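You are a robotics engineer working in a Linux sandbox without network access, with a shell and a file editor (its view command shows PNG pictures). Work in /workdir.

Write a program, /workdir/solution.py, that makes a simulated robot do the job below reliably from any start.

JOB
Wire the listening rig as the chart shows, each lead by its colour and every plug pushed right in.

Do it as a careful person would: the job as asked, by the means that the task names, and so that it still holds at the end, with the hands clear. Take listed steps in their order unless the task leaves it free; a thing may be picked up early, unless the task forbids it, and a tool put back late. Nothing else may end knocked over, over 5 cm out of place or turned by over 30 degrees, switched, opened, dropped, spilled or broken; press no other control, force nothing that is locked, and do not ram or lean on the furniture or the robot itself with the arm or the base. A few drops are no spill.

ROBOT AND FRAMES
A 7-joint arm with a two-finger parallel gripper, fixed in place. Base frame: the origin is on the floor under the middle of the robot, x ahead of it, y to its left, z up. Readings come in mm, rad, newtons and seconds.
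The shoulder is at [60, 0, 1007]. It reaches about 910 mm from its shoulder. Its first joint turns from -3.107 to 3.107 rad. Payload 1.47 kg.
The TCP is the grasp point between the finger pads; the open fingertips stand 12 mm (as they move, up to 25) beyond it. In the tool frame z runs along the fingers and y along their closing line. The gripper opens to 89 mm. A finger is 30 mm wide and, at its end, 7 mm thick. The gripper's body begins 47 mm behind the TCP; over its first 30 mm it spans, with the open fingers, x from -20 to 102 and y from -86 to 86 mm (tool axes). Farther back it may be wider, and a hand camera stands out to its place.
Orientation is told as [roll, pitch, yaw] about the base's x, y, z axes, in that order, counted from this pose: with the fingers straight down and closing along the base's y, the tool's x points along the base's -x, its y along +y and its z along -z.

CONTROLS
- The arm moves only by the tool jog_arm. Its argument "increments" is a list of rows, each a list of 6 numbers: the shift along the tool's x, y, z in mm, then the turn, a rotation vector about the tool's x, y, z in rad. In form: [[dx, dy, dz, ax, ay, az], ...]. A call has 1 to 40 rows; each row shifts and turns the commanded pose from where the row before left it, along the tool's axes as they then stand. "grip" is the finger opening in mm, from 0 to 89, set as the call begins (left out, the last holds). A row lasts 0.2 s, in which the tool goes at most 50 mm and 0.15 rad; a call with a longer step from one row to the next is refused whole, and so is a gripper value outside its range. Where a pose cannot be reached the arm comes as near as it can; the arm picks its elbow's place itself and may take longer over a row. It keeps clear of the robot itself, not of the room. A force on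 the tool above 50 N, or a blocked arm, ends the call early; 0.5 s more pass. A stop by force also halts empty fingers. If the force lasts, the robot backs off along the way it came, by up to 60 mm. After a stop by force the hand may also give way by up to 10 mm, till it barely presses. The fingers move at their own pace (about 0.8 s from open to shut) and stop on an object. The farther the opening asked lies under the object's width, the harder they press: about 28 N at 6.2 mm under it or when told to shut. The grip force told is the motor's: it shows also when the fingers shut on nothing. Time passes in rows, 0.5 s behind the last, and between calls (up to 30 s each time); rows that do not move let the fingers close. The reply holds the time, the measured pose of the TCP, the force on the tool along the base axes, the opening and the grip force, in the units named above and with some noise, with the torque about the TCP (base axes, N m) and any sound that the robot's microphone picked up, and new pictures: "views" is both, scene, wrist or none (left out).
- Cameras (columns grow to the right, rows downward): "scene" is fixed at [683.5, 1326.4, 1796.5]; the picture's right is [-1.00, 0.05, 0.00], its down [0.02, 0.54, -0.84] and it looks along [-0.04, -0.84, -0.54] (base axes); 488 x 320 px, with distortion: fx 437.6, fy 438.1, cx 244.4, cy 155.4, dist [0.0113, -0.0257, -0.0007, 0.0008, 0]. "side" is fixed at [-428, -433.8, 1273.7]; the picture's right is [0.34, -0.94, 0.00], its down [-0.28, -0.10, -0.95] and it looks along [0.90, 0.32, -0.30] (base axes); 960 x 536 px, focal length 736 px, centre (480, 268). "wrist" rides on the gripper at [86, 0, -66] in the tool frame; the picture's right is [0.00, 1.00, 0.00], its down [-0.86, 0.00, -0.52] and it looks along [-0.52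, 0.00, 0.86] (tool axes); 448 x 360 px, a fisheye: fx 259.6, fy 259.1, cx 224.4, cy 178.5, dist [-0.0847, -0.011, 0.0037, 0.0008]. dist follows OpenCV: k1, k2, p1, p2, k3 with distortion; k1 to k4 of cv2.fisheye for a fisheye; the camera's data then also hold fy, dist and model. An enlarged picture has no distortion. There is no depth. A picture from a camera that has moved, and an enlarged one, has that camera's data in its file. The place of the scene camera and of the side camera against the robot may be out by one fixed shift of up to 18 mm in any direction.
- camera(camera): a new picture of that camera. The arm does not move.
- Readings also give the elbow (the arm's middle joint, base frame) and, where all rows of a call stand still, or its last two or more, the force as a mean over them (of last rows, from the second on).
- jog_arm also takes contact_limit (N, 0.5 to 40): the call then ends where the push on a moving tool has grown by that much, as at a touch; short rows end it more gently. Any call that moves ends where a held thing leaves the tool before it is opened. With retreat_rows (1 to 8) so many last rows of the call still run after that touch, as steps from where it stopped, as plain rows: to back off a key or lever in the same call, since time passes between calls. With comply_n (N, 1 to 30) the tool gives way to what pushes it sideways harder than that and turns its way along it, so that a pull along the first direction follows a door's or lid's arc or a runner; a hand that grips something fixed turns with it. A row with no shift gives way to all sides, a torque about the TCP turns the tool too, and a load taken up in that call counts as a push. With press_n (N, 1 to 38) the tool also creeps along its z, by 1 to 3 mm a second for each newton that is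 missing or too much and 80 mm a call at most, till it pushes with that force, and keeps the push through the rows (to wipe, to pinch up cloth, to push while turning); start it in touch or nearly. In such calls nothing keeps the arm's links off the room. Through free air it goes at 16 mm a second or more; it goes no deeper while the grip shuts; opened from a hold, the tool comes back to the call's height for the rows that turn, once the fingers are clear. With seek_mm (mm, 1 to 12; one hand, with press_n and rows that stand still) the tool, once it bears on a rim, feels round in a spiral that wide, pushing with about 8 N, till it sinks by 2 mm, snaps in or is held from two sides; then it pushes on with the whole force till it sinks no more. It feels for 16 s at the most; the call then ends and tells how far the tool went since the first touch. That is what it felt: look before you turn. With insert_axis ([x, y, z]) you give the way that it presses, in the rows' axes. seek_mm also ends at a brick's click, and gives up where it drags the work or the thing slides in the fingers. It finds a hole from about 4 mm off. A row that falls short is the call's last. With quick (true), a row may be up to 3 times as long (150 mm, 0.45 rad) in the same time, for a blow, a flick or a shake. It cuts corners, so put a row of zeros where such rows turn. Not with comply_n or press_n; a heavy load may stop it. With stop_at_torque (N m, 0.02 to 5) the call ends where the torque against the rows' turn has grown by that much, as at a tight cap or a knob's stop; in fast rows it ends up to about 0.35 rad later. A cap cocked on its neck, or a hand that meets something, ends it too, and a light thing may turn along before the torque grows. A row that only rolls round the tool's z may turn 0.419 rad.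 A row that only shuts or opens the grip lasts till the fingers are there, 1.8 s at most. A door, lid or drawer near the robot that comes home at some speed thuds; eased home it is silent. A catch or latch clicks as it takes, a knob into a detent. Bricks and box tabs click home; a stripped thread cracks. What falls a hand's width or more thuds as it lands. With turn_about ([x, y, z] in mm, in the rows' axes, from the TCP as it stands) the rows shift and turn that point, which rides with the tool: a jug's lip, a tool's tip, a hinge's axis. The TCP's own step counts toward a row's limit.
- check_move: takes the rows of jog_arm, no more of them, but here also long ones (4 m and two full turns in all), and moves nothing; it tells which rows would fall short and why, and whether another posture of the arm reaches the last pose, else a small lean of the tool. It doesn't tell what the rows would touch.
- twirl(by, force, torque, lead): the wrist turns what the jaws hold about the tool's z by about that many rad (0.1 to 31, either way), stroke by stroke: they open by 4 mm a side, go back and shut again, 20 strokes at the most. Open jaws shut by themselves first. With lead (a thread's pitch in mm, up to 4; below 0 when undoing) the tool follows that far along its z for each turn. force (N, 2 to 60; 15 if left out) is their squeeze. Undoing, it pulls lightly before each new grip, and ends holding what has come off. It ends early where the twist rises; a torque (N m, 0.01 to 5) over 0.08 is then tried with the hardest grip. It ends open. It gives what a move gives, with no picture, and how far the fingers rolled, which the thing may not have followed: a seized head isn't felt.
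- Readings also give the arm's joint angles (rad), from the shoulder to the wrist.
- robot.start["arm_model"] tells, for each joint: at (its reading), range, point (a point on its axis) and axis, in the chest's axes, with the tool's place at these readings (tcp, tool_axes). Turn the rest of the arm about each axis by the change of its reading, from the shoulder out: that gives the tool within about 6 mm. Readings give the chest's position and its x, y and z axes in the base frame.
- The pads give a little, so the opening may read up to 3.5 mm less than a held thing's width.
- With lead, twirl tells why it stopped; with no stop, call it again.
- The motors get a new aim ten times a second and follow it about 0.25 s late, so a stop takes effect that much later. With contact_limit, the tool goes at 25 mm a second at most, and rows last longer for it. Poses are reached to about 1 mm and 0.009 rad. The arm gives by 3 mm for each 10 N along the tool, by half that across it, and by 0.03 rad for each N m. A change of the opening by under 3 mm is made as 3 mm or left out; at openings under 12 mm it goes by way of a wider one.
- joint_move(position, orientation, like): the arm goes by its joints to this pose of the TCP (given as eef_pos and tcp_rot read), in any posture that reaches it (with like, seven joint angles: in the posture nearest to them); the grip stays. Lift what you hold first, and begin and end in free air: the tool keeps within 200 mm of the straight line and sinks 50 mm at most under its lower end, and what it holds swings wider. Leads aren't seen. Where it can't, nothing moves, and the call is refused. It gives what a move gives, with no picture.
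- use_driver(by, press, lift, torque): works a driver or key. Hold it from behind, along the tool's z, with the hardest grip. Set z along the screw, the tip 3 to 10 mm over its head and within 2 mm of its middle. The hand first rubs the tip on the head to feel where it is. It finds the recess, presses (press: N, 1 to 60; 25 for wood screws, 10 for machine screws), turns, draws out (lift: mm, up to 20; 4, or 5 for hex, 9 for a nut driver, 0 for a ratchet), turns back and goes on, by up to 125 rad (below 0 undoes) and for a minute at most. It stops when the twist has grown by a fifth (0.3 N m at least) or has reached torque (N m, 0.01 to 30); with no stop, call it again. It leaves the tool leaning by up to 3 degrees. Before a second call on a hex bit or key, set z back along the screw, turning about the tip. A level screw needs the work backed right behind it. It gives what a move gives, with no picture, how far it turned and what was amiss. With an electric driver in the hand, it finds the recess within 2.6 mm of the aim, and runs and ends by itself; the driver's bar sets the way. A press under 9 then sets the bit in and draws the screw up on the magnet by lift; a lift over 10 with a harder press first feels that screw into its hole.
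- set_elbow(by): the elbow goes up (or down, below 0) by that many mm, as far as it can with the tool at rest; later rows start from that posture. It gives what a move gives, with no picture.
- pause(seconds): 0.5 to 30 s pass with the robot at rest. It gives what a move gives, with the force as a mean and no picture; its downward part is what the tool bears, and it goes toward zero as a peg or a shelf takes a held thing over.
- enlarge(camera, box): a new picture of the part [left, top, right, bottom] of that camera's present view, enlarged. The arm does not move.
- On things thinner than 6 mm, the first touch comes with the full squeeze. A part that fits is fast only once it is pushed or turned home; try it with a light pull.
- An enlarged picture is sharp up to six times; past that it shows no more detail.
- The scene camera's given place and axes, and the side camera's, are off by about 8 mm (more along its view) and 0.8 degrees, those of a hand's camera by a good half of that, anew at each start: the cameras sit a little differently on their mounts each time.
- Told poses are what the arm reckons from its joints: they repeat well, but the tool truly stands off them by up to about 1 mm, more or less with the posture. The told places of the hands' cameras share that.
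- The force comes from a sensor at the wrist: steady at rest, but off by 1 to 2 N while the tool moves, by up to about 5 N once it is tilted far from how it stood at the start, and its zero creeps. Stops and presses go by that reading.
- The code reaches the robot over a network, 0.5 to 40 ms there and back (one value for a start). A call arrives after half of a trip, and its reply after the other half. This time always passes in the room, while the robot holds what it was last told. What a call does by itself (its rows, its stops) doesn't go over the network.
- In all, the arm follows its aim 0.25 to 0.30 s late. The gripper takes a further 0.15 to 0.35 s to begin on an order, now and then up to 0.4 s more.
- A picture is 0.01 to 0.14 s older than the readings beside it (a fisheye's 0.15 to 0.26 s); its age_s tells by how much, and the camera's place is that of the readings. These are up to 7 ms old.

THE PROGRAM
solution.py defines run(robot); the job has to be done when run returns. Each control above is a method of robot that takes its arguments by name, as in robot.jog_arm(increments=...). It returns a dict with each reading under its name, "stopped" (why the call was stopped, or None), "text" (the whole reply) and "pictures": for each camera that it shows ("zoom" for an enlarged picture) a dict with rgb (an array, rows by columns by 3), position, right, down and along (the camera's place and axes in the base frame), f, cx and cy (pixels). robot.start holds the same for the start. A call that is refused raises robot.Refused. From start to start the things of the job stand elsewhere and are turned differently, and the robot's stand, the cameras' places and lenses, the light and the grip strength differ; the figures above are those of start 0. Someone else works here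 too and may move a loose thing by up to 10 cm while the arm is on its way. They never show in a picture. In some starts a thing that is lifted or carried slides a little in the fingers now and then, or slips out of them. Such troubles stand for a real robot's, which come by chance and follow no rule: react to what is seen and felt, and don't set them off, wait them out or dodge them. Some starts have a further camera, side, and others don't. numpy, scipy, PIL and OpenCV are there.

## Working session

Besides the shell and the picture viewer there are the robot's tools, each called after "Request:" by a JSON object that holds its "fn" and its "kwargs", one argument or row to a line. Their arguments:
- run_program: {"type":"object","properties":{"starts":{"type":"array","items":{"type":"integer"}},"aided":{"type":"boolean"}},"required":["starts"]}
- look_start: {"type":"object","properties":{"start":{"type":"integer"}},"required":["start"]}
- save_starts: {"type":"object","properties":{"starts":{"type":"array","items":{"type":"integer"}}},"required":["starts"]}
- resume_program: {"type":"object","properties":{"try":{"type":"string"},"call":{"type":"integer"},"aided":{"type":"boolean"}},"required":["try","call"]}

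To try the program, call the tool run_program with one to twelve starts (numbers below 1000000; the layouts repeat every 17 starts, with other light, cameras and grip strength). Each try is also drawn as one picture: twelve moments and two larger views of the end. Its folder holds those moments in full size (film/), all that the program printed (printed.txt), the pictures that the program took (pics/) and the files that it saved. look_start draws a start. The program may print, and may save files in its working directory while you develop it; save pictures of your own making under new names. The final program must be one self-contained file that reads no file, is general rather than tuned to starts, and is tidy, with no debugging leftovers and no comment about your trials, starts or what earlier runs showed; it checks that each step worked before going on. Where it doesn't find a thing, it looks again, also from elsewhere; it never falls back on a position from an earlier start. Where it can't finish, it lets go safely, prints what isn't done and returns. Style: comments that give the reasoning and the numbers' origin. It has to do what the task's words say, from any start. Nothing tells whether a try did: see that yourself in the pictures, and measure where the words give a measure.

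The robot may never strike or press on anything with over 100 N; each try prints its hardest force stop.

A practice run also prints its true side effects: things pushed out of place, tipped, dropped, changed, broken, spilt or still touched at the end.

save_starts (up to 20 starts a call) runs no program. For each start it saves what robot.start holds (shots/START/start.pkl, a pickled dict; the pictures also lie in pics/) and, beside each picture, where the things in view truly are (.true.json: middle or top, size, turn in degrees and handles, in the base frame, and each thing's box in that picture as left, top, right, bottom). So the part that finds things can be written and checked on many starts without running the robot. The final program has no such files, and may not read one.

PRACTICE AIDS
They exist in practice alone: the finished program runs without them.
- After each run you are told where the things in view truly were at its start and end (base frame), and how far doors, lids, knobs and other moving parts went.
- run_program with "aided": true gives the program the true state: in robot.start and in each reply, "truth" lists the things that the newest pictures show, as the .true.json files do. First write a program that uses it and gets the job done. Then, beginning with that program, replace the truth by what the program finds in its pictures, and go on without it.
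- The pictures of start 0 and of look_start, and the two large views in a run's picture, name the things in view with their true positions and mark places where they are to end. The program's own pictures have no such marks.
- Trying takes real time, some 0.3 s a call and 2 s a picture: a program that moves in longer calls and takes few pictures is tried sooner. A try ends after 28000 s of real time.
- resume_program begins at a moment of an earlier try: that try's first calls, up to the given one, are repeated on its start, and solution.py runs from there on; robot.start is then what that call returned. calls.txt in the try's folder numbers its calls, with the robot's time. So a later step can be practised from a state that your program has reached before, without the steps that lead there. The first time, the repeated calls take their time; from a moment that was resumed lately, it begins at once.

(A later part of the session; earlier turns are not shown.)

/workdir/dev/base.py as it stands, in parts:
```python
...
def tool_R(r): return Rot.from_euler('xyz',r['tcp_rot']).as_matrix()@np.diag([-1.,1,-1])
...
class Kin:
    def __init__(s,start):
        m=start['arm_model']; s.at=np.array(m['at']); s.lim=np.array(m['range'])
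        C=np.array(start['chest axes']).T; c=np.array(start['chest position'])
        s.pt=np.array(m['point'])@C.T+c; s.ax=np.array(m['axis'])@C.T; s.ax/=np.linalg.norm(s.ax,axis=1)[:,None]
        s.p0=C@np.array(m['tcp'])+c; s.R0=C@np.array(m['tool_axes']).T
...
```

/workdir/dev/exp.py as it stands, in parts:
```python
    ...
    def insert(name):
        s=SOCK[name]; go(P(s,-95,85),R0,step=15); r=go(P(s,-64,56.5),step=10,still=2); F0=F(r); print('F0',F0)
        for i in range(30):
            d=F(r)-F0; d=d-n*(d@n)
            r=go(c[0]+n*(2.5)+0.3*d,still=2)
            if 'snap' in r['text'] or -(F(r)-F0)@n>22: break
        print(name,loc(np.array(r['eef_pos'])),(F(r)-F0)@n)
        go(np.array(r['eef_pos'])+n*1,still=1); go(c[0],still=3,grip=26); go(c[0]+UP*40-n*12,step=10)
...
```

```bash
cd /workdir; mkdir -p src; cat > src/a_head.py <<'EOF'
"""Wire the listening rig as its chart shows.

The hand camera finds the rig by its socket nuts, reads the chart and finds the
loose plugs.  Each plug is taken from above with the hand leaning back, is lined
up with its socket in a close picture, and is pushed home by feel.

Lengths are in mm, forces in N and angles in rad, in the base frame unless said
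otherwise.
"""
import itertools

import cv2
import numpy as np
from scipy.optimize import least_squares
from scipy.spatial.transform import Rotation

UP = np.array([0.0, 0.0, 1.0])
DEG = np.pi / 180

# The rig, measured by triangulation with the hand camera.  Its sockets stand in
# one level row, in the order in which the chart draws them.
SOCKET_NAMES = ("amplifier AUX", "amplifier OUT", "crossover IN", "crossover LOW",
                "crossover HIGH", "tweeter IN", "woofer IN")
SOCKET_PLACES = np.array([0.0, 50.0, 108.0, 154.0, 200.0, 263.0, 348.0])
SOCKET_HEIGHT = 34.0           # over the board on which the leads lie
NUT_FLATS, NUT_BORE = 15.6, 8.6
BOX_HEIGHT = 140.0             # of the woofer, the tallest box

# A plug, measured likewise: stations along its axis, counted from the middle of
# pin and grip together.  The grip is an eight-sided prism with a chamfered back,
# behind which a black sleeve leads into the cord.
PIN_TIP, GRIP_FRONT, GRIP_BACK, CHAMFER_END, SLEEVE_END = 35.0, 5.0, -31.0, -35.0, -47.0
GRIP_RADIUS, CHAMFER_RADIUS, SLEEVE_RADIUS, PIN_RADIUS = 7.5, 6.0, 4.5, 3.1

# Hues as (log red/green, log green/blue), counted from the hue of the board's
# wood, so that the camera's colour cast drops out.  Sampled from pictures.
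COLOURS = ("red", "blue", "yellow")
LEAD_HUES = [(0.66, -0.22), (-0.55, -0.80), (0.03, 0.56)]
OTHER_HUES = [(0.0, 0.0), (-0.22, -0.32), (0.36, 0.28), (0.24, -0.02)]  # wood, grey, two boxes
WOOD_HUE = np.array([0.22, 0.29])  # under neutral light; replaced once the board is seen

TABLE_HEIGHT = 750.0           # an ordinary table; only steers the first look


class Setback(Exception):
    """A step did not work; the hand lets go, looks again and tries anew."""


def unit(v):
    return v / np.linalg.norm(v)


def level(heading):
    """The horizontal unit vector with this heading."""
    return np.array([np.cos(heading), np.sin(heading), 0.0])


def heading_of(v):
    return np.arctan2(v[1], v[0])


def wrap(angle):
    return (angle + np.pi) % (2 * np.pi) - np.pi


def turn(vector):
    return Rotation.from_rotvec(vector).as_matrix()


EOF
cat > src/b_vision.py <<'EOF'
# ---------------------------------------------------------------- pictures

class View:
    """A picture with its camera's geometry.

    `mount` is the hand camera's error on its mount (shift, then rotation vector,
    in the axes `tool`).  It is one array shared by all views, so calibrating it
    corrects the older views as well.
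    """

    def __init__(self, picture, tool=np.eye(3), mount=np.zeros(6)):
        self.rgb, self.tool, self.mount = picture["rgb"], tool, mount
        self.told_place = np.array(picture["position"], float)
        self.told_axes = np.column_stack([picture[k] for k in ("right", "down", "along")])
        self.focal = np.array([picture["f"], picture.get("fy", picture["f"])])
        # The told centre counts from the picture's corner, arrays from a pixel's middle.
        self.centre = np.array([picture["cx"], picture["cy"]]) - 0.5
        self.fisheye = np.array(picture["dist"]) if picture.get("model") == "fisheye" else None

    @property
    def place(self):
        return self.told_place + self.tool @ self.mount[:3]

    @property
    def axes(self):
        return turn(self.tool @ self.mount[3:]) @ self.told_axes

    def project(self, points):
        seen = (points - self.place) @ self.axes
        side, depth = seen[..., :2], seen[..., 2:]
        if self.fisheye is None:   # a fixed camera's slight distortion doesn't matter here
            return side / np.maximum(depth, 1e-3) * self.focal + self.centre
        radius = np.linalg.norm(side, axis=-1, keepdims=True) + 1e-9
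        angle = np.arctan2(radius, depth)
        bent = angle * np.polyval([*self.fisheye[::-1], 1.0], angle ** 2)
        return side / radius * bent * self.focal + self.centre

    def ray(self, pixel):
        side = (np.asarray(pixel, float) - self.centre) / self.focal
        if self.fisheye is not None:
            side = cv2.fisheye.undistortPoints(side.reshape(1, 1, 2), np.eye(3), self.fisheye).ravel()
        return unit(self.axes @ np.append(side, 1.0))

    def at_height(self, pixel, z):
        ray = self.ray(pixel)
        return self.place + ray * (z - self.place[2]) / ray[2]

    def patch(self, middle, across, down, half_width, half_height, pitch):
        """A plane as seen square on, and the place in space of each of its pixels."""
        a = np.arange(-half_width, half_width + pitch / 2, pitch)[None, :, None]
        b = np.arange(-half_height, half_height + pitch / 2, pitch)[:, None, None]
        places = middle + a * across + b * down
        pixels = self.project(places).astype(np.float32)
        return cv2.remap(self.rgb, pixels[..., 0], pixels[..., 1], cv2.INTER_LINEAR), places


def hues(rgb):
    """Log colour ratios, which shading hardly changes; the 8 calms the grain in the dark."""
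    logs = np.log(cv2.GaussianBlur(rgb.astype(np.float32), (0, 0), 0.8) + 8)
    return logs[..., :2] - logs[..., 1:]


def colour_maps(rgb, wood):
    """For each lead colour, how surely (0 to 1) each pixel shows it."""
    offsets = hues(rgb)[..., None, :] - np.float32(wood + np.array(LEAD_HUES + OTHER_HUES))
    cost = (offsets ** 2).sum(-1) / (2 * 0.16 ** 2)    # 0.16: spread of one material's hue
    odds = np.exp(cost.min(-1, keepdims=True) - cost)
    return {name: odds[..., i] / odds.sum(-1) for i, name in enumerate(COLOURS)}


def peaks(score, least, spacing):
    """(row, column) of the local maxima over `least`, the best first."""
    highest = cv2.dilate(score, np.ones((2 * spacing + 1,) * 2, np.uint8))
    found = np.argwhere((score >= highest) & (score > least))
    return found[np.argsort(-score[tuple(found.T)])]


def lead_spots(view):
    """Pixels of the red and the blue lead: those colours, with bare wood all round."""
    hue = hues(view.rgb)
    wooden = (np.linalg.norm(hue - WOOD_HUE, axis=-1) < 0.17) & (view.rgb.mean(-1) > 50)
    window = int(view.focal[0] / 14) | 1                # some 4 degrees: a few plug widths
    on_wood = cv2.blur(wooden.astype(np.float32), (window, window)) > 0.55
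    maps = colour_maps(view.rgb, WOOD_HUE)
    return np.argwhere(on_wood & (maps["red"] + maps["blue"] > 0.7))[:, ::-1]


# ---------------------------------------------------------------- the rig

class Rig:
    """The rig's frame: `origin` is the first socket's mouth, `inward` points into the
    sockets, and `along` runs along their row, to the right as one faces them."""

    def __init__(self, origin, heading):
        self.origin, self.heading = np.array(origin, float), heading
        self.inward, self.along = level(heading), level(heading - np.pi / 2)
        self.board = self.origin[2] - SOCKET_HEIGHT

    def point(self, along, inward, height):
        """A place, with its height counted from the board."""
        return self.origin + along * self.along + inward * self.inward + (height - SOCKET_HEIGHT) * UP

    def local(self, place):
        offset = place - self.origin
        return offset @ self.along, offset @ self.inward, offset[..., 2] + SOCKET_HEIGHT

    def socket(self, index):
        return self.origin + SOCKET_PLACES[index] * self.along


def find_nuts(view, rig, middle, half_width, half_height, pitch, least):
    """Pixels of the bright hexagons round the sockets, sought near the panel's plane."""
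    half = 11                                           # a nut with some black plate round it
    fine = np.arange(-half - pitch * 3 / 8, half + pitch / 2, pitch / 4)
    a, b = np.abs(np.meshgrid(fine, fine))
    nut = (np.maximum(a, a / 2 + b * np.sin(60 * DEG)) < NUT_FLATS / 2) & (np.hypot(a, b) > NUT_BORE / 2)
    size = len(fine) // 4
    template = cv2.resize(np.float32(nut), (size, size), interpolation=cv2.INTER_AREA)
    template = cv2.GaussianBlur(template, (0, 0), 0.7 / pitch)
    rgb, places = view.patch(middle, rig.along, -UP, half_width + half, half_height + half, pitch)
    score = cv2.matchTemplate(np.float32(rgb).mean(-1), template, cv2.TM_CCOEFF_NORMED)
    pixels = []
    for row, col in peaks(score, least, int(half / pitch)):
        if 0 < row < score.shape[0] - 1 and 0 < col < score.shape[1] - 1:
            # The top of a parabola through the neighbours places it between pixels.
            right, down = [(s[0] - s[2]) / (2 * (s[0] - 2 * s[1] + s[2]) - 1e-9)
                           for s in (score[row, col - 1:col + 2], score[row - 1:row + 2, col])]
            place = places[row + size // 2, col + size // 2]
            pixels.append(view.project(place + pitch * (right * rig.along - down * UP)))
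    return pixels


def sight_nuts(view, rig, sockets, reach):
    """(view, socket, pixel) for those sockets whose nut shows within `reach` of its place."""
    found = [(i, find_nuts(view, rig, rig.socket(i), reach, reach, 0.25, 0.75)) for i in sockets]
    return [(view, i, pixels[0]) for i, pixels in found if pixels]


def search_rig(view, guess, sockets, needed):
    """The rig, known only to a hand's length, from the pattern of its free nuts; or None."""
    pixels = find_nuts(view, guess, guess.socket(3), 340, 110, 1.0, 0.6)[:14]
    rays = np.array([view.ray(p) for p in pixels]).reshape(-1, 3)
    rays = rays[rays[:, 2] < -0.2]
    rays = rays[np.argsort(rays @ guess.along)]
    best, best_rank = None, (needed, -np.inf)
    # Two rays onto a level row, a known length apart, fix the row in space.
    for first, second in itertools.combinations(rays / -rays[:, 2:], 2):
        for i, j in itertools.combinations(sockets, 2):
            drop = (SOCKET_PLACES[j] - SOCKET_PLACES[i]) / np.linalg.norm(second - first)
            along = unit(second - first)
            rig = Rig(view.place + drop * first - SOCKET_PLACES[i] * along, heading_of(along) + np.pi / 2)
            if abs(rig.board - guess.board) > (8 if needed < 4 else 120) or along @ guess.along < 0.7:
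                continue
            offsets = np.array([rig.socket(k) for k in sockets]) - view.place
            misses = np.linalg.norm(np.cross(offsets[:, None], rays[None]), axis=-1).min(1)
            rank = ((misses < 2.5).sum(), -misses[misses < 2.5].sum())
            if rank > best_rank:
                best, best_rank = rig, rank
    return best


def sighting_errors(rig, sightings):
    """How far each sighting passes its socket, in mm across the line of sight."""
    return np.concatenate([(view.project(rig.socket(i)) - pixel) / view.focal
                           * np.linalg.norm(rig.socket(i) - view.place) for view, i, pixel in sightings])


def calibrate(rig, sightings, mount):
    """Fit the rig's pose and, in place, the camera's mount to sightings from several sides."""
    spread = np.array([4.0] * 3 + [0.5 * DEG] * 3)      # the mount's stated error

    def errors(x):
        mount[:] = x[4:]
        # The arm's own error of about 0.5 mm is shared by the 4 or so nuts of a view.
        return np.append(sighting_errors(Rig(x[:3], x[3]), sightings) / 1.0, x[4:] / spread)

    x = least_squares(errors, [*rig.origin, rig.heading, *mount], x_scale="jac", loss="soft_l1").x
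    mount[:] = x[4:]
    return Rig(x[:3], x[3])


def follow_rig(rig, sightings):
    """The rig, slid on its table as far as new sightings ask."""
    def slid(x):
        heading = rig.heading + x[2]
        return Rig(rig.socket(3) + [x[0], x[1], 0] - SOCKET_PLACES[3] * level(heading - np.pi / 2), heading)

    # The weak pull toward the old pose settles what a single nut leaves open.
    return slid(least_squares(lambda x: np.append(sighting_errors(slid(x), sightings), x * [0.05, 0.05, 20]),
                              np.zeros(3), x_scale=[1, 1, 0.01], loss="soft_l1").x)


# ---------------------------------------------------------------- the chart

def read_chart(view, rig):
    """{colour: (socket, socket)} from a picture of the chart, or None if in doubt.

    The chart draws the sockets as a row of black dots, and each lead as a U in its
    colour that hangs from two of them.
    """
    grey = np.float32(view.rgb).mean(-1)
    paper = cv2.medianBlur(view.rgb, 31)                # the sheet without its print
    white = (np.abs(hues(paper)).max(-1) < 0.25) & (paper.mean(-1) > 80)
    if not white.any():
        return None
    # Print is told by its hue against the paper's, which is that of the grey among the hues.
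    maps = colour_maps(view.rgb, np.median(hues(paper)[white], axis=0) - OTHER_HUES[1])
    down = -unit(UP @ view.axes[:, :2])                 # the room's "down" in the picture
    right = unit(rig.along @ view.axes[:, :2])
    ends = {}
    for colour in COLOURS:
        count, labels = cv2.connectedComponents(np.uint8((maps[colour] > 0.4) & white))
        lines = []
        for label in range(1, count):
            spots = np.argwhere(labels == label)[:, ::-1]
            hull_area = cv2.contourArea(cv2.convexHull(spots.astype(np.int32)))
            if len(spots) > 40 and len(spots) < 0.6 * hull_area:    # hollow, unlike the key's swatches
                lines.append(spots)
        if not lines:
            return None
        spots = max(lines, key=len)
        side = spots @ right > (spots @ right).mean()
        ends[colour] = [leg[leg @ down < (leg @ down).min() + 1.5].mean(0) for leg in (spots[~side], spots[side])]
    tips = np.concatenate(list(ends.values()))
    middle = tips.mean(0)
    row = np.linalg.svd(tips - middle)[2][0]
    row *= np.sign(row @ right)
    across = np.array([-row[1], row[0]])
    span = np.ptp(tips @ row)
    if np.abs((tips - middle) @ across).max() > 0.04 * span:
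        return None
    # A dot is dark across its whole width; the thin outlines of the boxes are not.
    dots = list(tips @ row)
    size = max(2, round(0.02 * span))
    dark = 1 - cv2.dilate(grey, np.ones((size, size), np.uint8)) / (paper.mean(-1) + 1)
    for spot in peaks(np.float32(cv2.GaussianBlur(dark * white, (0, 0), 1)), 0.2, 2 * size)[:, ::-1]:
        offset = spot - middle
        if (abs(offset @ across) < 0.035 * span and np.abs(np.array(dots) - spot @ row).min() > 0.07 * span
                and len(dots) < len(SOCKET_PLACES)):
            dots.append(spot @ row)
    dots = np.sort(dots)
    # The dots are spaced like the sockets, up to perspective: proof that all were found.
    if len(dots) != len(SOCKET_PLACES) or np.polyfit(dots, SOCKET_PLACES, 2, full=True)[1][0] > 7 * 3.0 ** 2:
        return None
    return {colour: tuple(int(np.abs(dots - tip @ row).argmin()) for tip in pair) for colour, pair in ends.items()}


# ---------------------------------------------------------------- the plugs

class Plug:
    """A plug's pose: its middle, and the heading and rise of its pin."""

    def __init__(self, colour, middle, heading, rise=0.0):
        self.colour, self.middle, self.heading, self.rise = colour, np.array(middle, float), heading, rise
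        self.axis = level(heading) * np.cos(rise) + UP * np.sin(rise)
        side = level(heading + np.pi / 2)
        self.frame = np.array([self.axis, side, np.cross(self.axis, side)])

    def station(self, along):
        return self.middle + along * self.axis

    def place(self, own):
        """Points given in the plug's own axes (forward, left, up)."""
        return self.middle + own @ self.frame


def find_plugs(view, middle, reach, wood, colours=COLOURS):
    """Plugs that lie level at the height of `middle` and within `reach` of it, the clearest first."""
    rgb, places = view.patch(middle, level(0), level(np.pi / 2), reach + 60, reach + 60, 1.0)
    maps = colour_maps(rgb, wood)
    bright = np.float32(rgb).mean(-1)
    around = cv2.medianBlur(np.uint8(bright), 41) + np.float32(1)
    metal = np.clip(2 * (1 - bright / around), 0, 1) * (1 - sum(maps.values()))
    x, y = np.meshgrid(*[np.arange(-58, 59)] * 2)
    headings = np.arange(0, 360, 5) * DEG
    plugs = []
    for colour in colours:
        # Only the grip is too thick to vanish when the cords are pared away.
        thick = cv2.blur(maps[colour], (9, 9))
        for row, col in peaks(thick, 0.6, 12)[:12]:
            if min(row, col, len(rgb) - 1 - row, len(rgb) - 1 - col) >= 20:
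                plugs.append(match_plug(maps[colour], metal, places, row, col, colour))
    plugs.sort(key=lambda found: -found[0])
    kept = []
    for score, plug in plugs:
        if score > 0.75 and all(np.linalg.norm(plug.station(-15) - k.station(-15)) > 14 for k in kept):
            plug.score = score
            kept.append(plug)
    return kept


def match_plug(tint, metal, places, row, col, colour):
    """(score, plug) for the pose near a spot of a top view that best explains the picture."""
    def strip(first, last, *sides):
        return np.array(list(itertools.product(np.linspace(first, last, 7), sides)))

    # The grip is coloured and its surroundings are not.  Which end is the front
    # shows in the long bare pin, against the short sleeve with the cord behind it.
    parts = [(tint, 1.0, strip(-33, 3, -5, 0, 5)), (tint, -0.5, strip(-32, 2, -11, 11)),
             (tint, -0.25, strip(8, 12, -3, 3)), (tint, -0.25, strip(-43, -39, -3, 3)),
             (tint, 0.3, strip(-56, -50, 0)), (metal, 0.3, strip(12, 32, 0)), (metal, 0.2, strip(-44, -38, 0))]
    shifts = np.arange(-14, 15)
    cols, rows, headings = np.meshgrid(col + shifts, row + shifts, np.arange(0, 360, 5) * DEG, indexing="ij")
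    cos, sin = np.cos(headings), np.sin(headings)
    cols, rows = cols + 15 * cos, rows + 15 * sin       # from the grip's middle to the plug's
    score = 0
    for image, weight, spots in parts:
        for along, side in spots:
            c = np.clip(np.rint(cols + along * cos - side * sin), 0, image.shape[1] - 1).astype(int)
            r = np.clip(np.rint(rows + along * sin + side * cos), 0, image.shape[0] - 1).astype(int)
            score = score + weight / len(spots) * image[r, c]
    best = np.unravel_index(score.argmax(), score.shape)
    return score[best], Plug(colour, places[0, 0] + [cols[best], rows[best], 0], headings[best])


def ring(station, radius, corners):
    """The corners of a regular polygon round the plug's axis, with a flat side up."""
    angles = (np.arange(corners) + 0.5) * 2 * np.pi / corners
    reach = radius / np.cos(np.pi / corners)
    return np.column_stack([np.full(corners, station), reach * np.cos(angles), reach * np.sin(angles)])


def grip_outline(view, plug):
    """Points, in the plug's own axes, where its colour ends, and the outward normals in the picture."""
    corners = np.vstack([ring(GRIP_FRONT, GRIP_RADIUS, 8), ring(GRIP_BACK, GRIP_RADIUS, 8),
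                         ring(CHAMFER_END, CHAMFER_RADIUS, 8)])
    hull = corners[cv2.convexHull(np.float32(view.project(plug.place(corners))), returnPoints=False).ravel()]
    edges = [(a, b, 1) for a, b in zip(hull, np.roll(hull, -1, axis=0))]
    if (view.place - plug.station(CHAMFER_END)) @ plug.axis < 0:
        # From behind, the top of the sleeve's foot shows against the grip's back face.
        foot = ring(CHAMFER_END, SLEEVE_RADIUS, 16)[1:7]
        edges += [(a, b, -1) for a, b in zip(foot, foot[1:])]
    points, normals = [], []
    for a, b, sign in edges:
        inside = view.project(plug.station(-15 if sign > 0 else CHAMFER_END))
        first, last = view.project(plug.place(np.array([a, b])))
        normal = unit(np.array([last[1] - first[1], first[0] - last[0]]))
        normal *= sign * np.sign(normal @ (first - inside))
        count = max(1, int(np.linalg.norm(b - a) / 0.8))
        points += [a + (b - a) * (k + 0.5) / count for k in range(count)]
        normals += [normal] * count
    return np.array(points), np.array(normals)


def fit_plug(view, guess, wood, spread):
    """The plug's pose from its grip's outline, and the share of that outline that was seen.

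    `spread` tells how far the truth may lie from `guess`: forward, to the left, up,
    in heading and in rise.
    """
    tint = colour_maps(view.rgb, wood)[guess.colour].astype(np.float32)
    per_mm = view.focal[0] / np.linalg.norm(guess.station(-15) - view.place)

    def posed(x):
        x = x * spread
        middle = guess.station(-15) + x[:3] @ guess.frame
        plug = Plug(guess.colour, middle, guess.heading + x[3], guess.rise + x[4])
        return Plug(guess.colour, plug.station(15), plug.heading, plug.rise)

    x = np.zeros(5)
    for reach in (6.0, 4.0, 2.0, 1.0, 1.0):
        points, normals = grip_outline(view, posed(x))
        pixels = view.project(posed(x).place(points))
        steps = np.arange(-reach * per_mm - 4, reach * per_mm + 4.1, 0.25)
        track = np.float32(pixels[:, None] + steps[None, :, None] * normals[:, None])
        profile = cv2.remap(tint, track[..., 0], track[..., 1], cv2.INTER_LINEAR, borderMode=cv2.BORDER_REPLICATE)
        # The edge is where the colour falls most from the 4 pixels inside to the 4 outside.
        sums = np.cumsum(profile, axis=1)
        fall = (2 * sums[:, 16:-16] - sums[:, :-32] - sums[:, 32:]) / 16
        edge = pixels + (steps[16:-16][fall.argmax(1)] + 0.125)[:, None] * normals
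        clear = fall.max(1) > 0.4

        def errors(x):
            gaps = ((view.project(posed(x).place(points)) - edge) * normals).sum(1)[clear] / per_mm
            return np.append(np.arcsinh(gaps / (0.1 * reach)) * 0.3, x)

        x = least_squares(errors, x).x
    return posed(x), clear.mean()


EOF
cat > dev/t1.py <<'EOF'
import sys,pickle,time; sys.path.insert(0,'dev')
exec(open('src/a_head.py').read()+open('src/b_vision.py').read())
from base import tool_R
np.set_printoptions(precision=2,suppress=True,linewidth=220)
def views(L,mount):
    V=[]
    for nm,r in L:
        if not isinstance(r,dict) or nm=='start' or not r.get('pictures'): V.append(None); continue
        if 'tcp_rot' in r: Rt=tool_R(r)
        V.append(View(list(r['pictures'].values())[0],Rt,mount))
    return V
if __name__=='__main__':
  for s in (0,2,3,4,5,6,7,8,9,10,11,12):
    L=pickle.load(open(f'runs/009_start{s}/log.pkl','rb')); o,u,n=L[2][1]; true=Rig(o+UP*34,heading_of(n))
    mount=np.zeros(6); V=views(L,mount); t0=time.time()
    rough=[]
    for c,p in L[0][1]['pictures'].items():
        v=View(p); sp=lead_spots(v); rough.append((c,len(sp),np.round(true.local(v.at_height(np.median(sp,0),750))[:2]) if len(sp) else None))
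    pl=find_plugs(V[3],true.point(190,-130,7.5)+[20,-30,-15],300,WOOD_HUE); t1=time.time()
    print(s,rough,[(p.colour[0],round(float(p.score),2),int(wrap(p.heading-true.heading)/DEG)) for p in pl],round(t1-t0,1))
    g=Rig(true.origin+[25,-20,20],true.heading+0.08)
    rig=search_rig(V[7],g,range(7),5)
    S=sum((sight_nuts(V[i],rig,range(7),10) for i in (7,9,11,13,15)),[])
    rig=calibrate(rig,S,mount)
    print('  n',len(S),'rms',sighting_errors(rig,S).std().round(2),'mount',mount[:3],mount[3:]/DEG,'rig',np.array(true.local(rig.origin)),round((rig.heading-true.heading)/DEG,2),read_chart(V[7],rig),round(time.time()-t1,1))
    out=[]
    for i,c,uu in ((17,'yellow',68),(19,'red',188),(21,'blue',238)):
        p,sh=fit_plug(V[i],Plug(c,rig.point(uu+2,-72,7.5),rig.heading+0.05),WOOD_HUE,np.array([5,5,5,0.2,0.2]))
        out.append(f'{np.array(rig.local(p.middle))} {(p.heading-rig.heading)/DEG:.1f} {p.rise/DEG:.1f} {sh:.2f}')
    print('  ',' | '.join(out))
EOF
python3 dev/t1.py
```

```text
0 [('scene', 36, array([200., -83.])), ('wrist', 126, array([199., -87.])), ('side', 637, array([219., -97.]))] [('y', 1.36, -3), ('r', 1.35, 1), ('r', 1.34, 1), ('y', 1.28, 1), ('b', 1.26, 1), ('b', 1.06, 1)] 1.0
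  n 21 rms 0.27 mount [ 1.58  1.   -3.61] [ 0.15 -0.28 -0.3 ] rig [-2.2   0.39 34.55] 0.04 None 0.3
   [ 68.03 -69.98   3.37] -0.2 -3.5 0.83 | [188.06 -70.57   3.25] 0.0 -5.7 0.85 | [238.27 -69.43   1.78] 0.3 -6.1 0.85
2 [('scene', 305, array([218., -86.])), ('wrist', 160, array([182., -72.])), ('side', 1240, array([198., -96.]))] [('b', 1.5, 0), ('y', 1.42, 0), ('b', 1.41, 0), ('r', 1.34, 0), ('y', 1.32, 0), ('r', 1.28, 0), ('y', 0.78, -14)] 1.4
  n 22 rms 0.16 mount [-6.83  0.15  6.02] [-0.13 -0.04  0.25] rig [ 0.44  0.35 35.67] 0.15 None 0.4
   [ 67.99 -70.95   4.03] 0.2 -0.0 0.69 | [188.25 -69.85   2.52] 0.0 -5.9 0.85 | [238.23 -73.18   5.44] 0.3 -1.5 0.91
3 [('scene', 296, array([204., -85.])), ('wrist', 108, array([129., -83.])), ('side', 491, array([194., -82.]))] [('y', 1.44, 0), ('r', 1.36, 0), ('r', 1.35, 0), ('y', 1.29, 0), ('b', 1.29, 0), ('b', 1.27, 0), ('y', 0.76, -100)] 0.9
  n 23 rms 0.31 mount [-0.99  0.71  6.29] [-0.13  0.54 -0.2 ] rig [ 0.   -0.11 29.14] -0.1 None 0.3
   [ 67.96 -69.77   3.56] -0.1 -4.9 0.82 | [187.92 -72.78   5.83] 0.0 -0.3 0.88 | [237.77 -69.92   3.6 ] 0.2 -6.3 0.85
4 [('scene', 136, array([230., -57.])), ('wrist', 121, array([167., -91.])), ('side', 1366, array([220., -86.]))] [('y', 1.5, -3), ('b', 1.35, 1), ('y', 1.33, 1), ('b', 1.32, 1), ('r', 1.32, 1), ('r', 1.28, 1), ('y', 0.78, -118)] 1.0
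  n 21 rms 0.32 mount [-2.92  3.74  0.7 ] [ 0.01  0.12 -0.42] rig [-4.11 -1.28 31.48] 0.17 None 0.3
   [ 67.79 -70.39   4.02] -0.2 -3.9 0.84 | [187.8  -70.09   3.3 ] -0.0 -6.0 0.85 | [237.57 -70.89   4.09] 0.2 -6.8 0.85
5 [('scene', 127, array([144., -85.])), ('wrist', 82, array([136., -82.])), ('side', 594, array([176., -65.]))] [('r', 1.27, 1), ('r', 1.27, 1), ('y', 1.25, 1), ('b', 1.23, 1), ('y', 1.16, 1), ('b', 0.92, 1)] 0.9
  n 20 rms 0.35 mount [-5.37  4.06  1.26] [ 0.06 -0.9  -0.01] rig [-5.31 -2.42 43.25] 0.55 None 0.3
   [ 67.71 -69.61   4.09] -0.1 0.5 0.77 | [187.86 -69.24   2.07] 0.0 -5.6 0.84 | [238.29 -68.61   1.21] 0.2 -6.1 0.85
6 [('scene', 285, array([189., -79.])), ('wrist', 21, array([178., -61.])), ('side', 233, array([180., -87.]))] [('y', 1.46, 0), ('r', 1.41, 0), ('r', 1.4, 0), ('b', 1.39, 0), ('b', 1.39, 0), ('y', 1.39, 0), ('r', 0.76, -75)] 0.9
  n 22 rms 0.13 mount [ 4.53  0.69 -3.8 ] [-0.42  0.38  0.28] rig [ 1.17 -1.42 32.93] 0.11 {'red': (1, 2), 'blue': (3, 6), 'yellow': (4, 5)} 0.3
   [ 68.24 -69.56   3.27] -0.2 -3.4 0.83 | [187.77 -69.96   2.86] -0.0 -5.9 0.85 | [237.61 -72.11   4.32] 0.3 0.2 0.91
7 [('scene', 423, array([225., -78.])), ('wrist', 121, array([126., -90.])), ('side', 614, array([209., -81.]))] [('y', 1.54, -1), ('y', 1.38, 3), ('b', 1.37, -1), ('b', 1.31, 3), ('r', 1.28, 3), ('r', 1.19, -1)] 0.9
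  n 22 rms 0.15 mount [-1.61 -1.72  1.97] [-0.32  0.08  0.47] rig [-0.08 -0.3  32.91] 0.2 None 0.3
   [ 67.63 -69.67   4.07] -0.3 -4.3 0.82 | [187.14 -69.36   3.05] 0.1 -6.4 0.84 | [237.6  -71.02   3.62] 0.3 -6.5 0.85
8 [('scene', 266, array([197., -70.])), ('wrist', 173, array([180., -83.])), ('side', 298, array([171., -74.]))] [('y', 1.45, 0), ('y', 1.33, 0), ('b', 1.32, 0), ('r', 1.3, 0), ('r', 1.29, 0), ('b', 1.27, 0)] 0.9
  n 23 rms 0.53 mount [ 3.93  5.56 -1.01] [-0.04  0.47 -0.54] rig [-7.15 -3.69 28.78] 0.86 None 0.3
   [ 68.02 -70.99   6.78] 0.0 -0.6 0.87 | [188.5  -71.37   5.4 ] 0.2 -0.2 0.88 | [238.16 -71.09   4.59] 0.4 -0.5 0.92
9 [('scene', 264, array([181., -99.])), ('wrist', 76, array([127., -82.])), ('side', 822, array([177., -93.]))] [('y', 1.46, -2), ('y', 1.36, 2), ('r', 1.34, 2), ('r', 1.3, 2), ('b', 1.28, -2), ('b', 1.08, 2)] 0.9
  n 21 rms 0.33 mount [-0.22  1.1  -7.44] [ 0.12  0.48 -0.26] rig [-2.29 -0.37 36.33] 0.33 None 0.3
   [ 68.23 -70.7    4.49] -0.1 -0.1 0.79 | [187.58 -69.77   2.71] 0.0 -6.1 0.85 | [238.54 -69.49   1.78] 0.3 -6.6 0.85
10 [('scene', 275, array([204., -95.])), ('wrist', 82, array([129., -86.])), ('side', 754, array([221., -72.]))] [('y', 1.48, 0), ('r', 1.44, 0), ('b', 1.38, 0), ('y', 1.37, 4), ('r', 1.35, 0), ('b', 1.26, 0), ('r', 0.81, -75)] 0.9
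  n 22 rms 0.33 mount [-2.32  2.47  1.38] [0.22 0.42 0.19] rig [ 0.59 -1.08 32.34] 0.17 None 0.3
   [ 68.23 -72.83   5.73] 0.1 -0.2 0.86 | [187.96 -73.09   5.28] 0.3 -0.1 0.90 | [237.89 -71.93   3.98] 0.7 0.7 0.92
11 [('scene', 306, array([194., -87.])), ('wrist', 136, array([200., -72.])), ('side', 2269, array([ 234., -117.]))] [('r', 1.43, 2), ('r', 1.39, -2), ('y', 1.39, -2), ('b', 1.36, -2), ('b', 1.32, 2), ('y', 1.3, -2), ('r', 0.77, 87)] 0.8
  n 22 rms 0.28 mount [-4.94  1.68  1.49] [-0.05 -0.14 -0.1 ] rig [ 3.04 -1.59 32.19] 0.18 None 0.3
   [ 67.93 -70.     2.92] -0.0 0.0 0.80 | [187.56 -70.78   3.47] -0.1 -4.4 0.85 | [237.72 -71.78   3.95] 0.2 -1.1 0.90
12 [('scene', 273, array([215., -81.])), ('wrist', 142, array([151., -89.])), ('side', 280, array([227., -96.]))] [('y', 1.41, -2), ('b', 1.37, -2), ('y', 1.29, 2), ('r', 1.28, 2), ('r', 1.28, -2), ('b', 1.25, -2)] 0.9
  n 24 rms 0.17 mount [1.24 1.64 3.46] [ 0.26  0.18 -0.35] rig [-2.2  -0.51 35.3 ] 0.38 None 0.4
   [ 67.54 -68.81   2.69] -0.3 -5.5 0.83 | [187.6  -69.59   2.52] -0.1 -6.0 0.85 | [237.26 -70.46   3.22] 0.1 -6.3 0.85
```

```bash
cd /workdir && ls && ls src dev runs && cat src/a_head.py
```

```text
dev
pics
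runs
shots
solution.py
src
start0
v
dev:
P1.pkl
base.py
cam.py
col.py
exp.py
exp2.py
g1.py
g2.py
g3.py
g4.py
m.py
m1.npy
reach.py
t1.py

runs:
002_start3
003_start1
004_start1
005_start1
006_start1
007_start1
008_start1
009_start0
009_start10
009_start11
009_start12
009_start2
009_start3
009_start4
009_start5
009_start6
009_start7
009_start8
009_start9

src:
a_head.py
b_vision.py
"""Wire the listening rig as its chart shows.

The hand camera finds the rig by its socket nuts, reads the chart and finds the
loose plugs.  Each plug is taken from above with the hand leaning back, is lined
up with its socket in a close picture, and is pushed home by feel.

Lengths are in mm, forces in N and angles in rad, in the base frame unless said
otherwise.
"""
import itertools

import cv2
import numpy as np
from scipy.optimize import least_squares
from scipy.spatial.transform import Rotation

UP = np.array([0.0, 0.0, 1.0])
DEG = np.pi / 180

# The rig, measured by triangulation with the hand camera.  Its sockets stand in
# one level row, in the order in which the chart draws them.
SOCKET_NAMES = ("amplifier AUX", "amplifier OUT", "crossover IN", "crossover LOW",
                "crossover HIGH", "tweeter IN", "woofer IN")
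SOCKET_PLACES = np.array([0.0, 50.0, 108.0, 154.0, 200.0, 263.0, 348.0])
SOCKET_HEIGHT = 34.0           # over the board on which the leads lie
NUT_FLATS, NUT_BORE = 15.6, 8.6
BOX_HEIGHT = 140.0             # of the woofer, the tallest box

# A plug, measured likewise: stations along its axis, counted from the middle of
# pin and grip together.  The grip is an eight-sided prism with a chamfered back,
# behind which a black sleeve leads into the cord.
PIN_TIP, GRIP_FRONT, GRIP_BACK, CHAMFER_END, SLEEVE_END = 35.0, 5.0, -31.0, -35.0, -47.0
GRIP_RADIUS, CHAMFER_RADIUS, SLEEVE_RADIUS, PIN_RADIUS = 7.5, 6.0, 4.5, 3.1

# Hues as (log red/green, log green/blue), counted from the hue of the board's
# wood, so that the camera's colour cast drops out.  Sampled from pictures.
COLOURS = ("red", "blue", "yellow")
LEAD_HUES = [(0.66, -0.22), (-0.55, -0.80), (0.03, 0.56)]
OTHER_HUES = [(0.0, 0.0), (-0.22, -0.32), (0.36, 0.28), (0.24, -0.02)]  # wood, grey, two boxes
WOOD_HUE = np.array([0.22, 0.29])  # under neutral light; replaced once the board is seen

TABLE_HEIGHT = 750.0           # an ordinary table; only steers the first look


class Setback(Exception):
    """A step did not work; the hand lets go, looks again and tries anew."""


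def unit(v):
    return v / np.linalg.norm(v)


def level(heading):
    """The horizontal unit vector with this heading."""
    return np.array([np.cos(heading), np.sin(heading), 0.0])


def heading_of(v):
    return np.arctan2(v[1], v[0])


def wrap(angle):
    return (angle + np.pi) % (2 * np.pi) - np.pi


def turn(vector):
    return Rotation.from_rotvec(vector).as_matrix()
```

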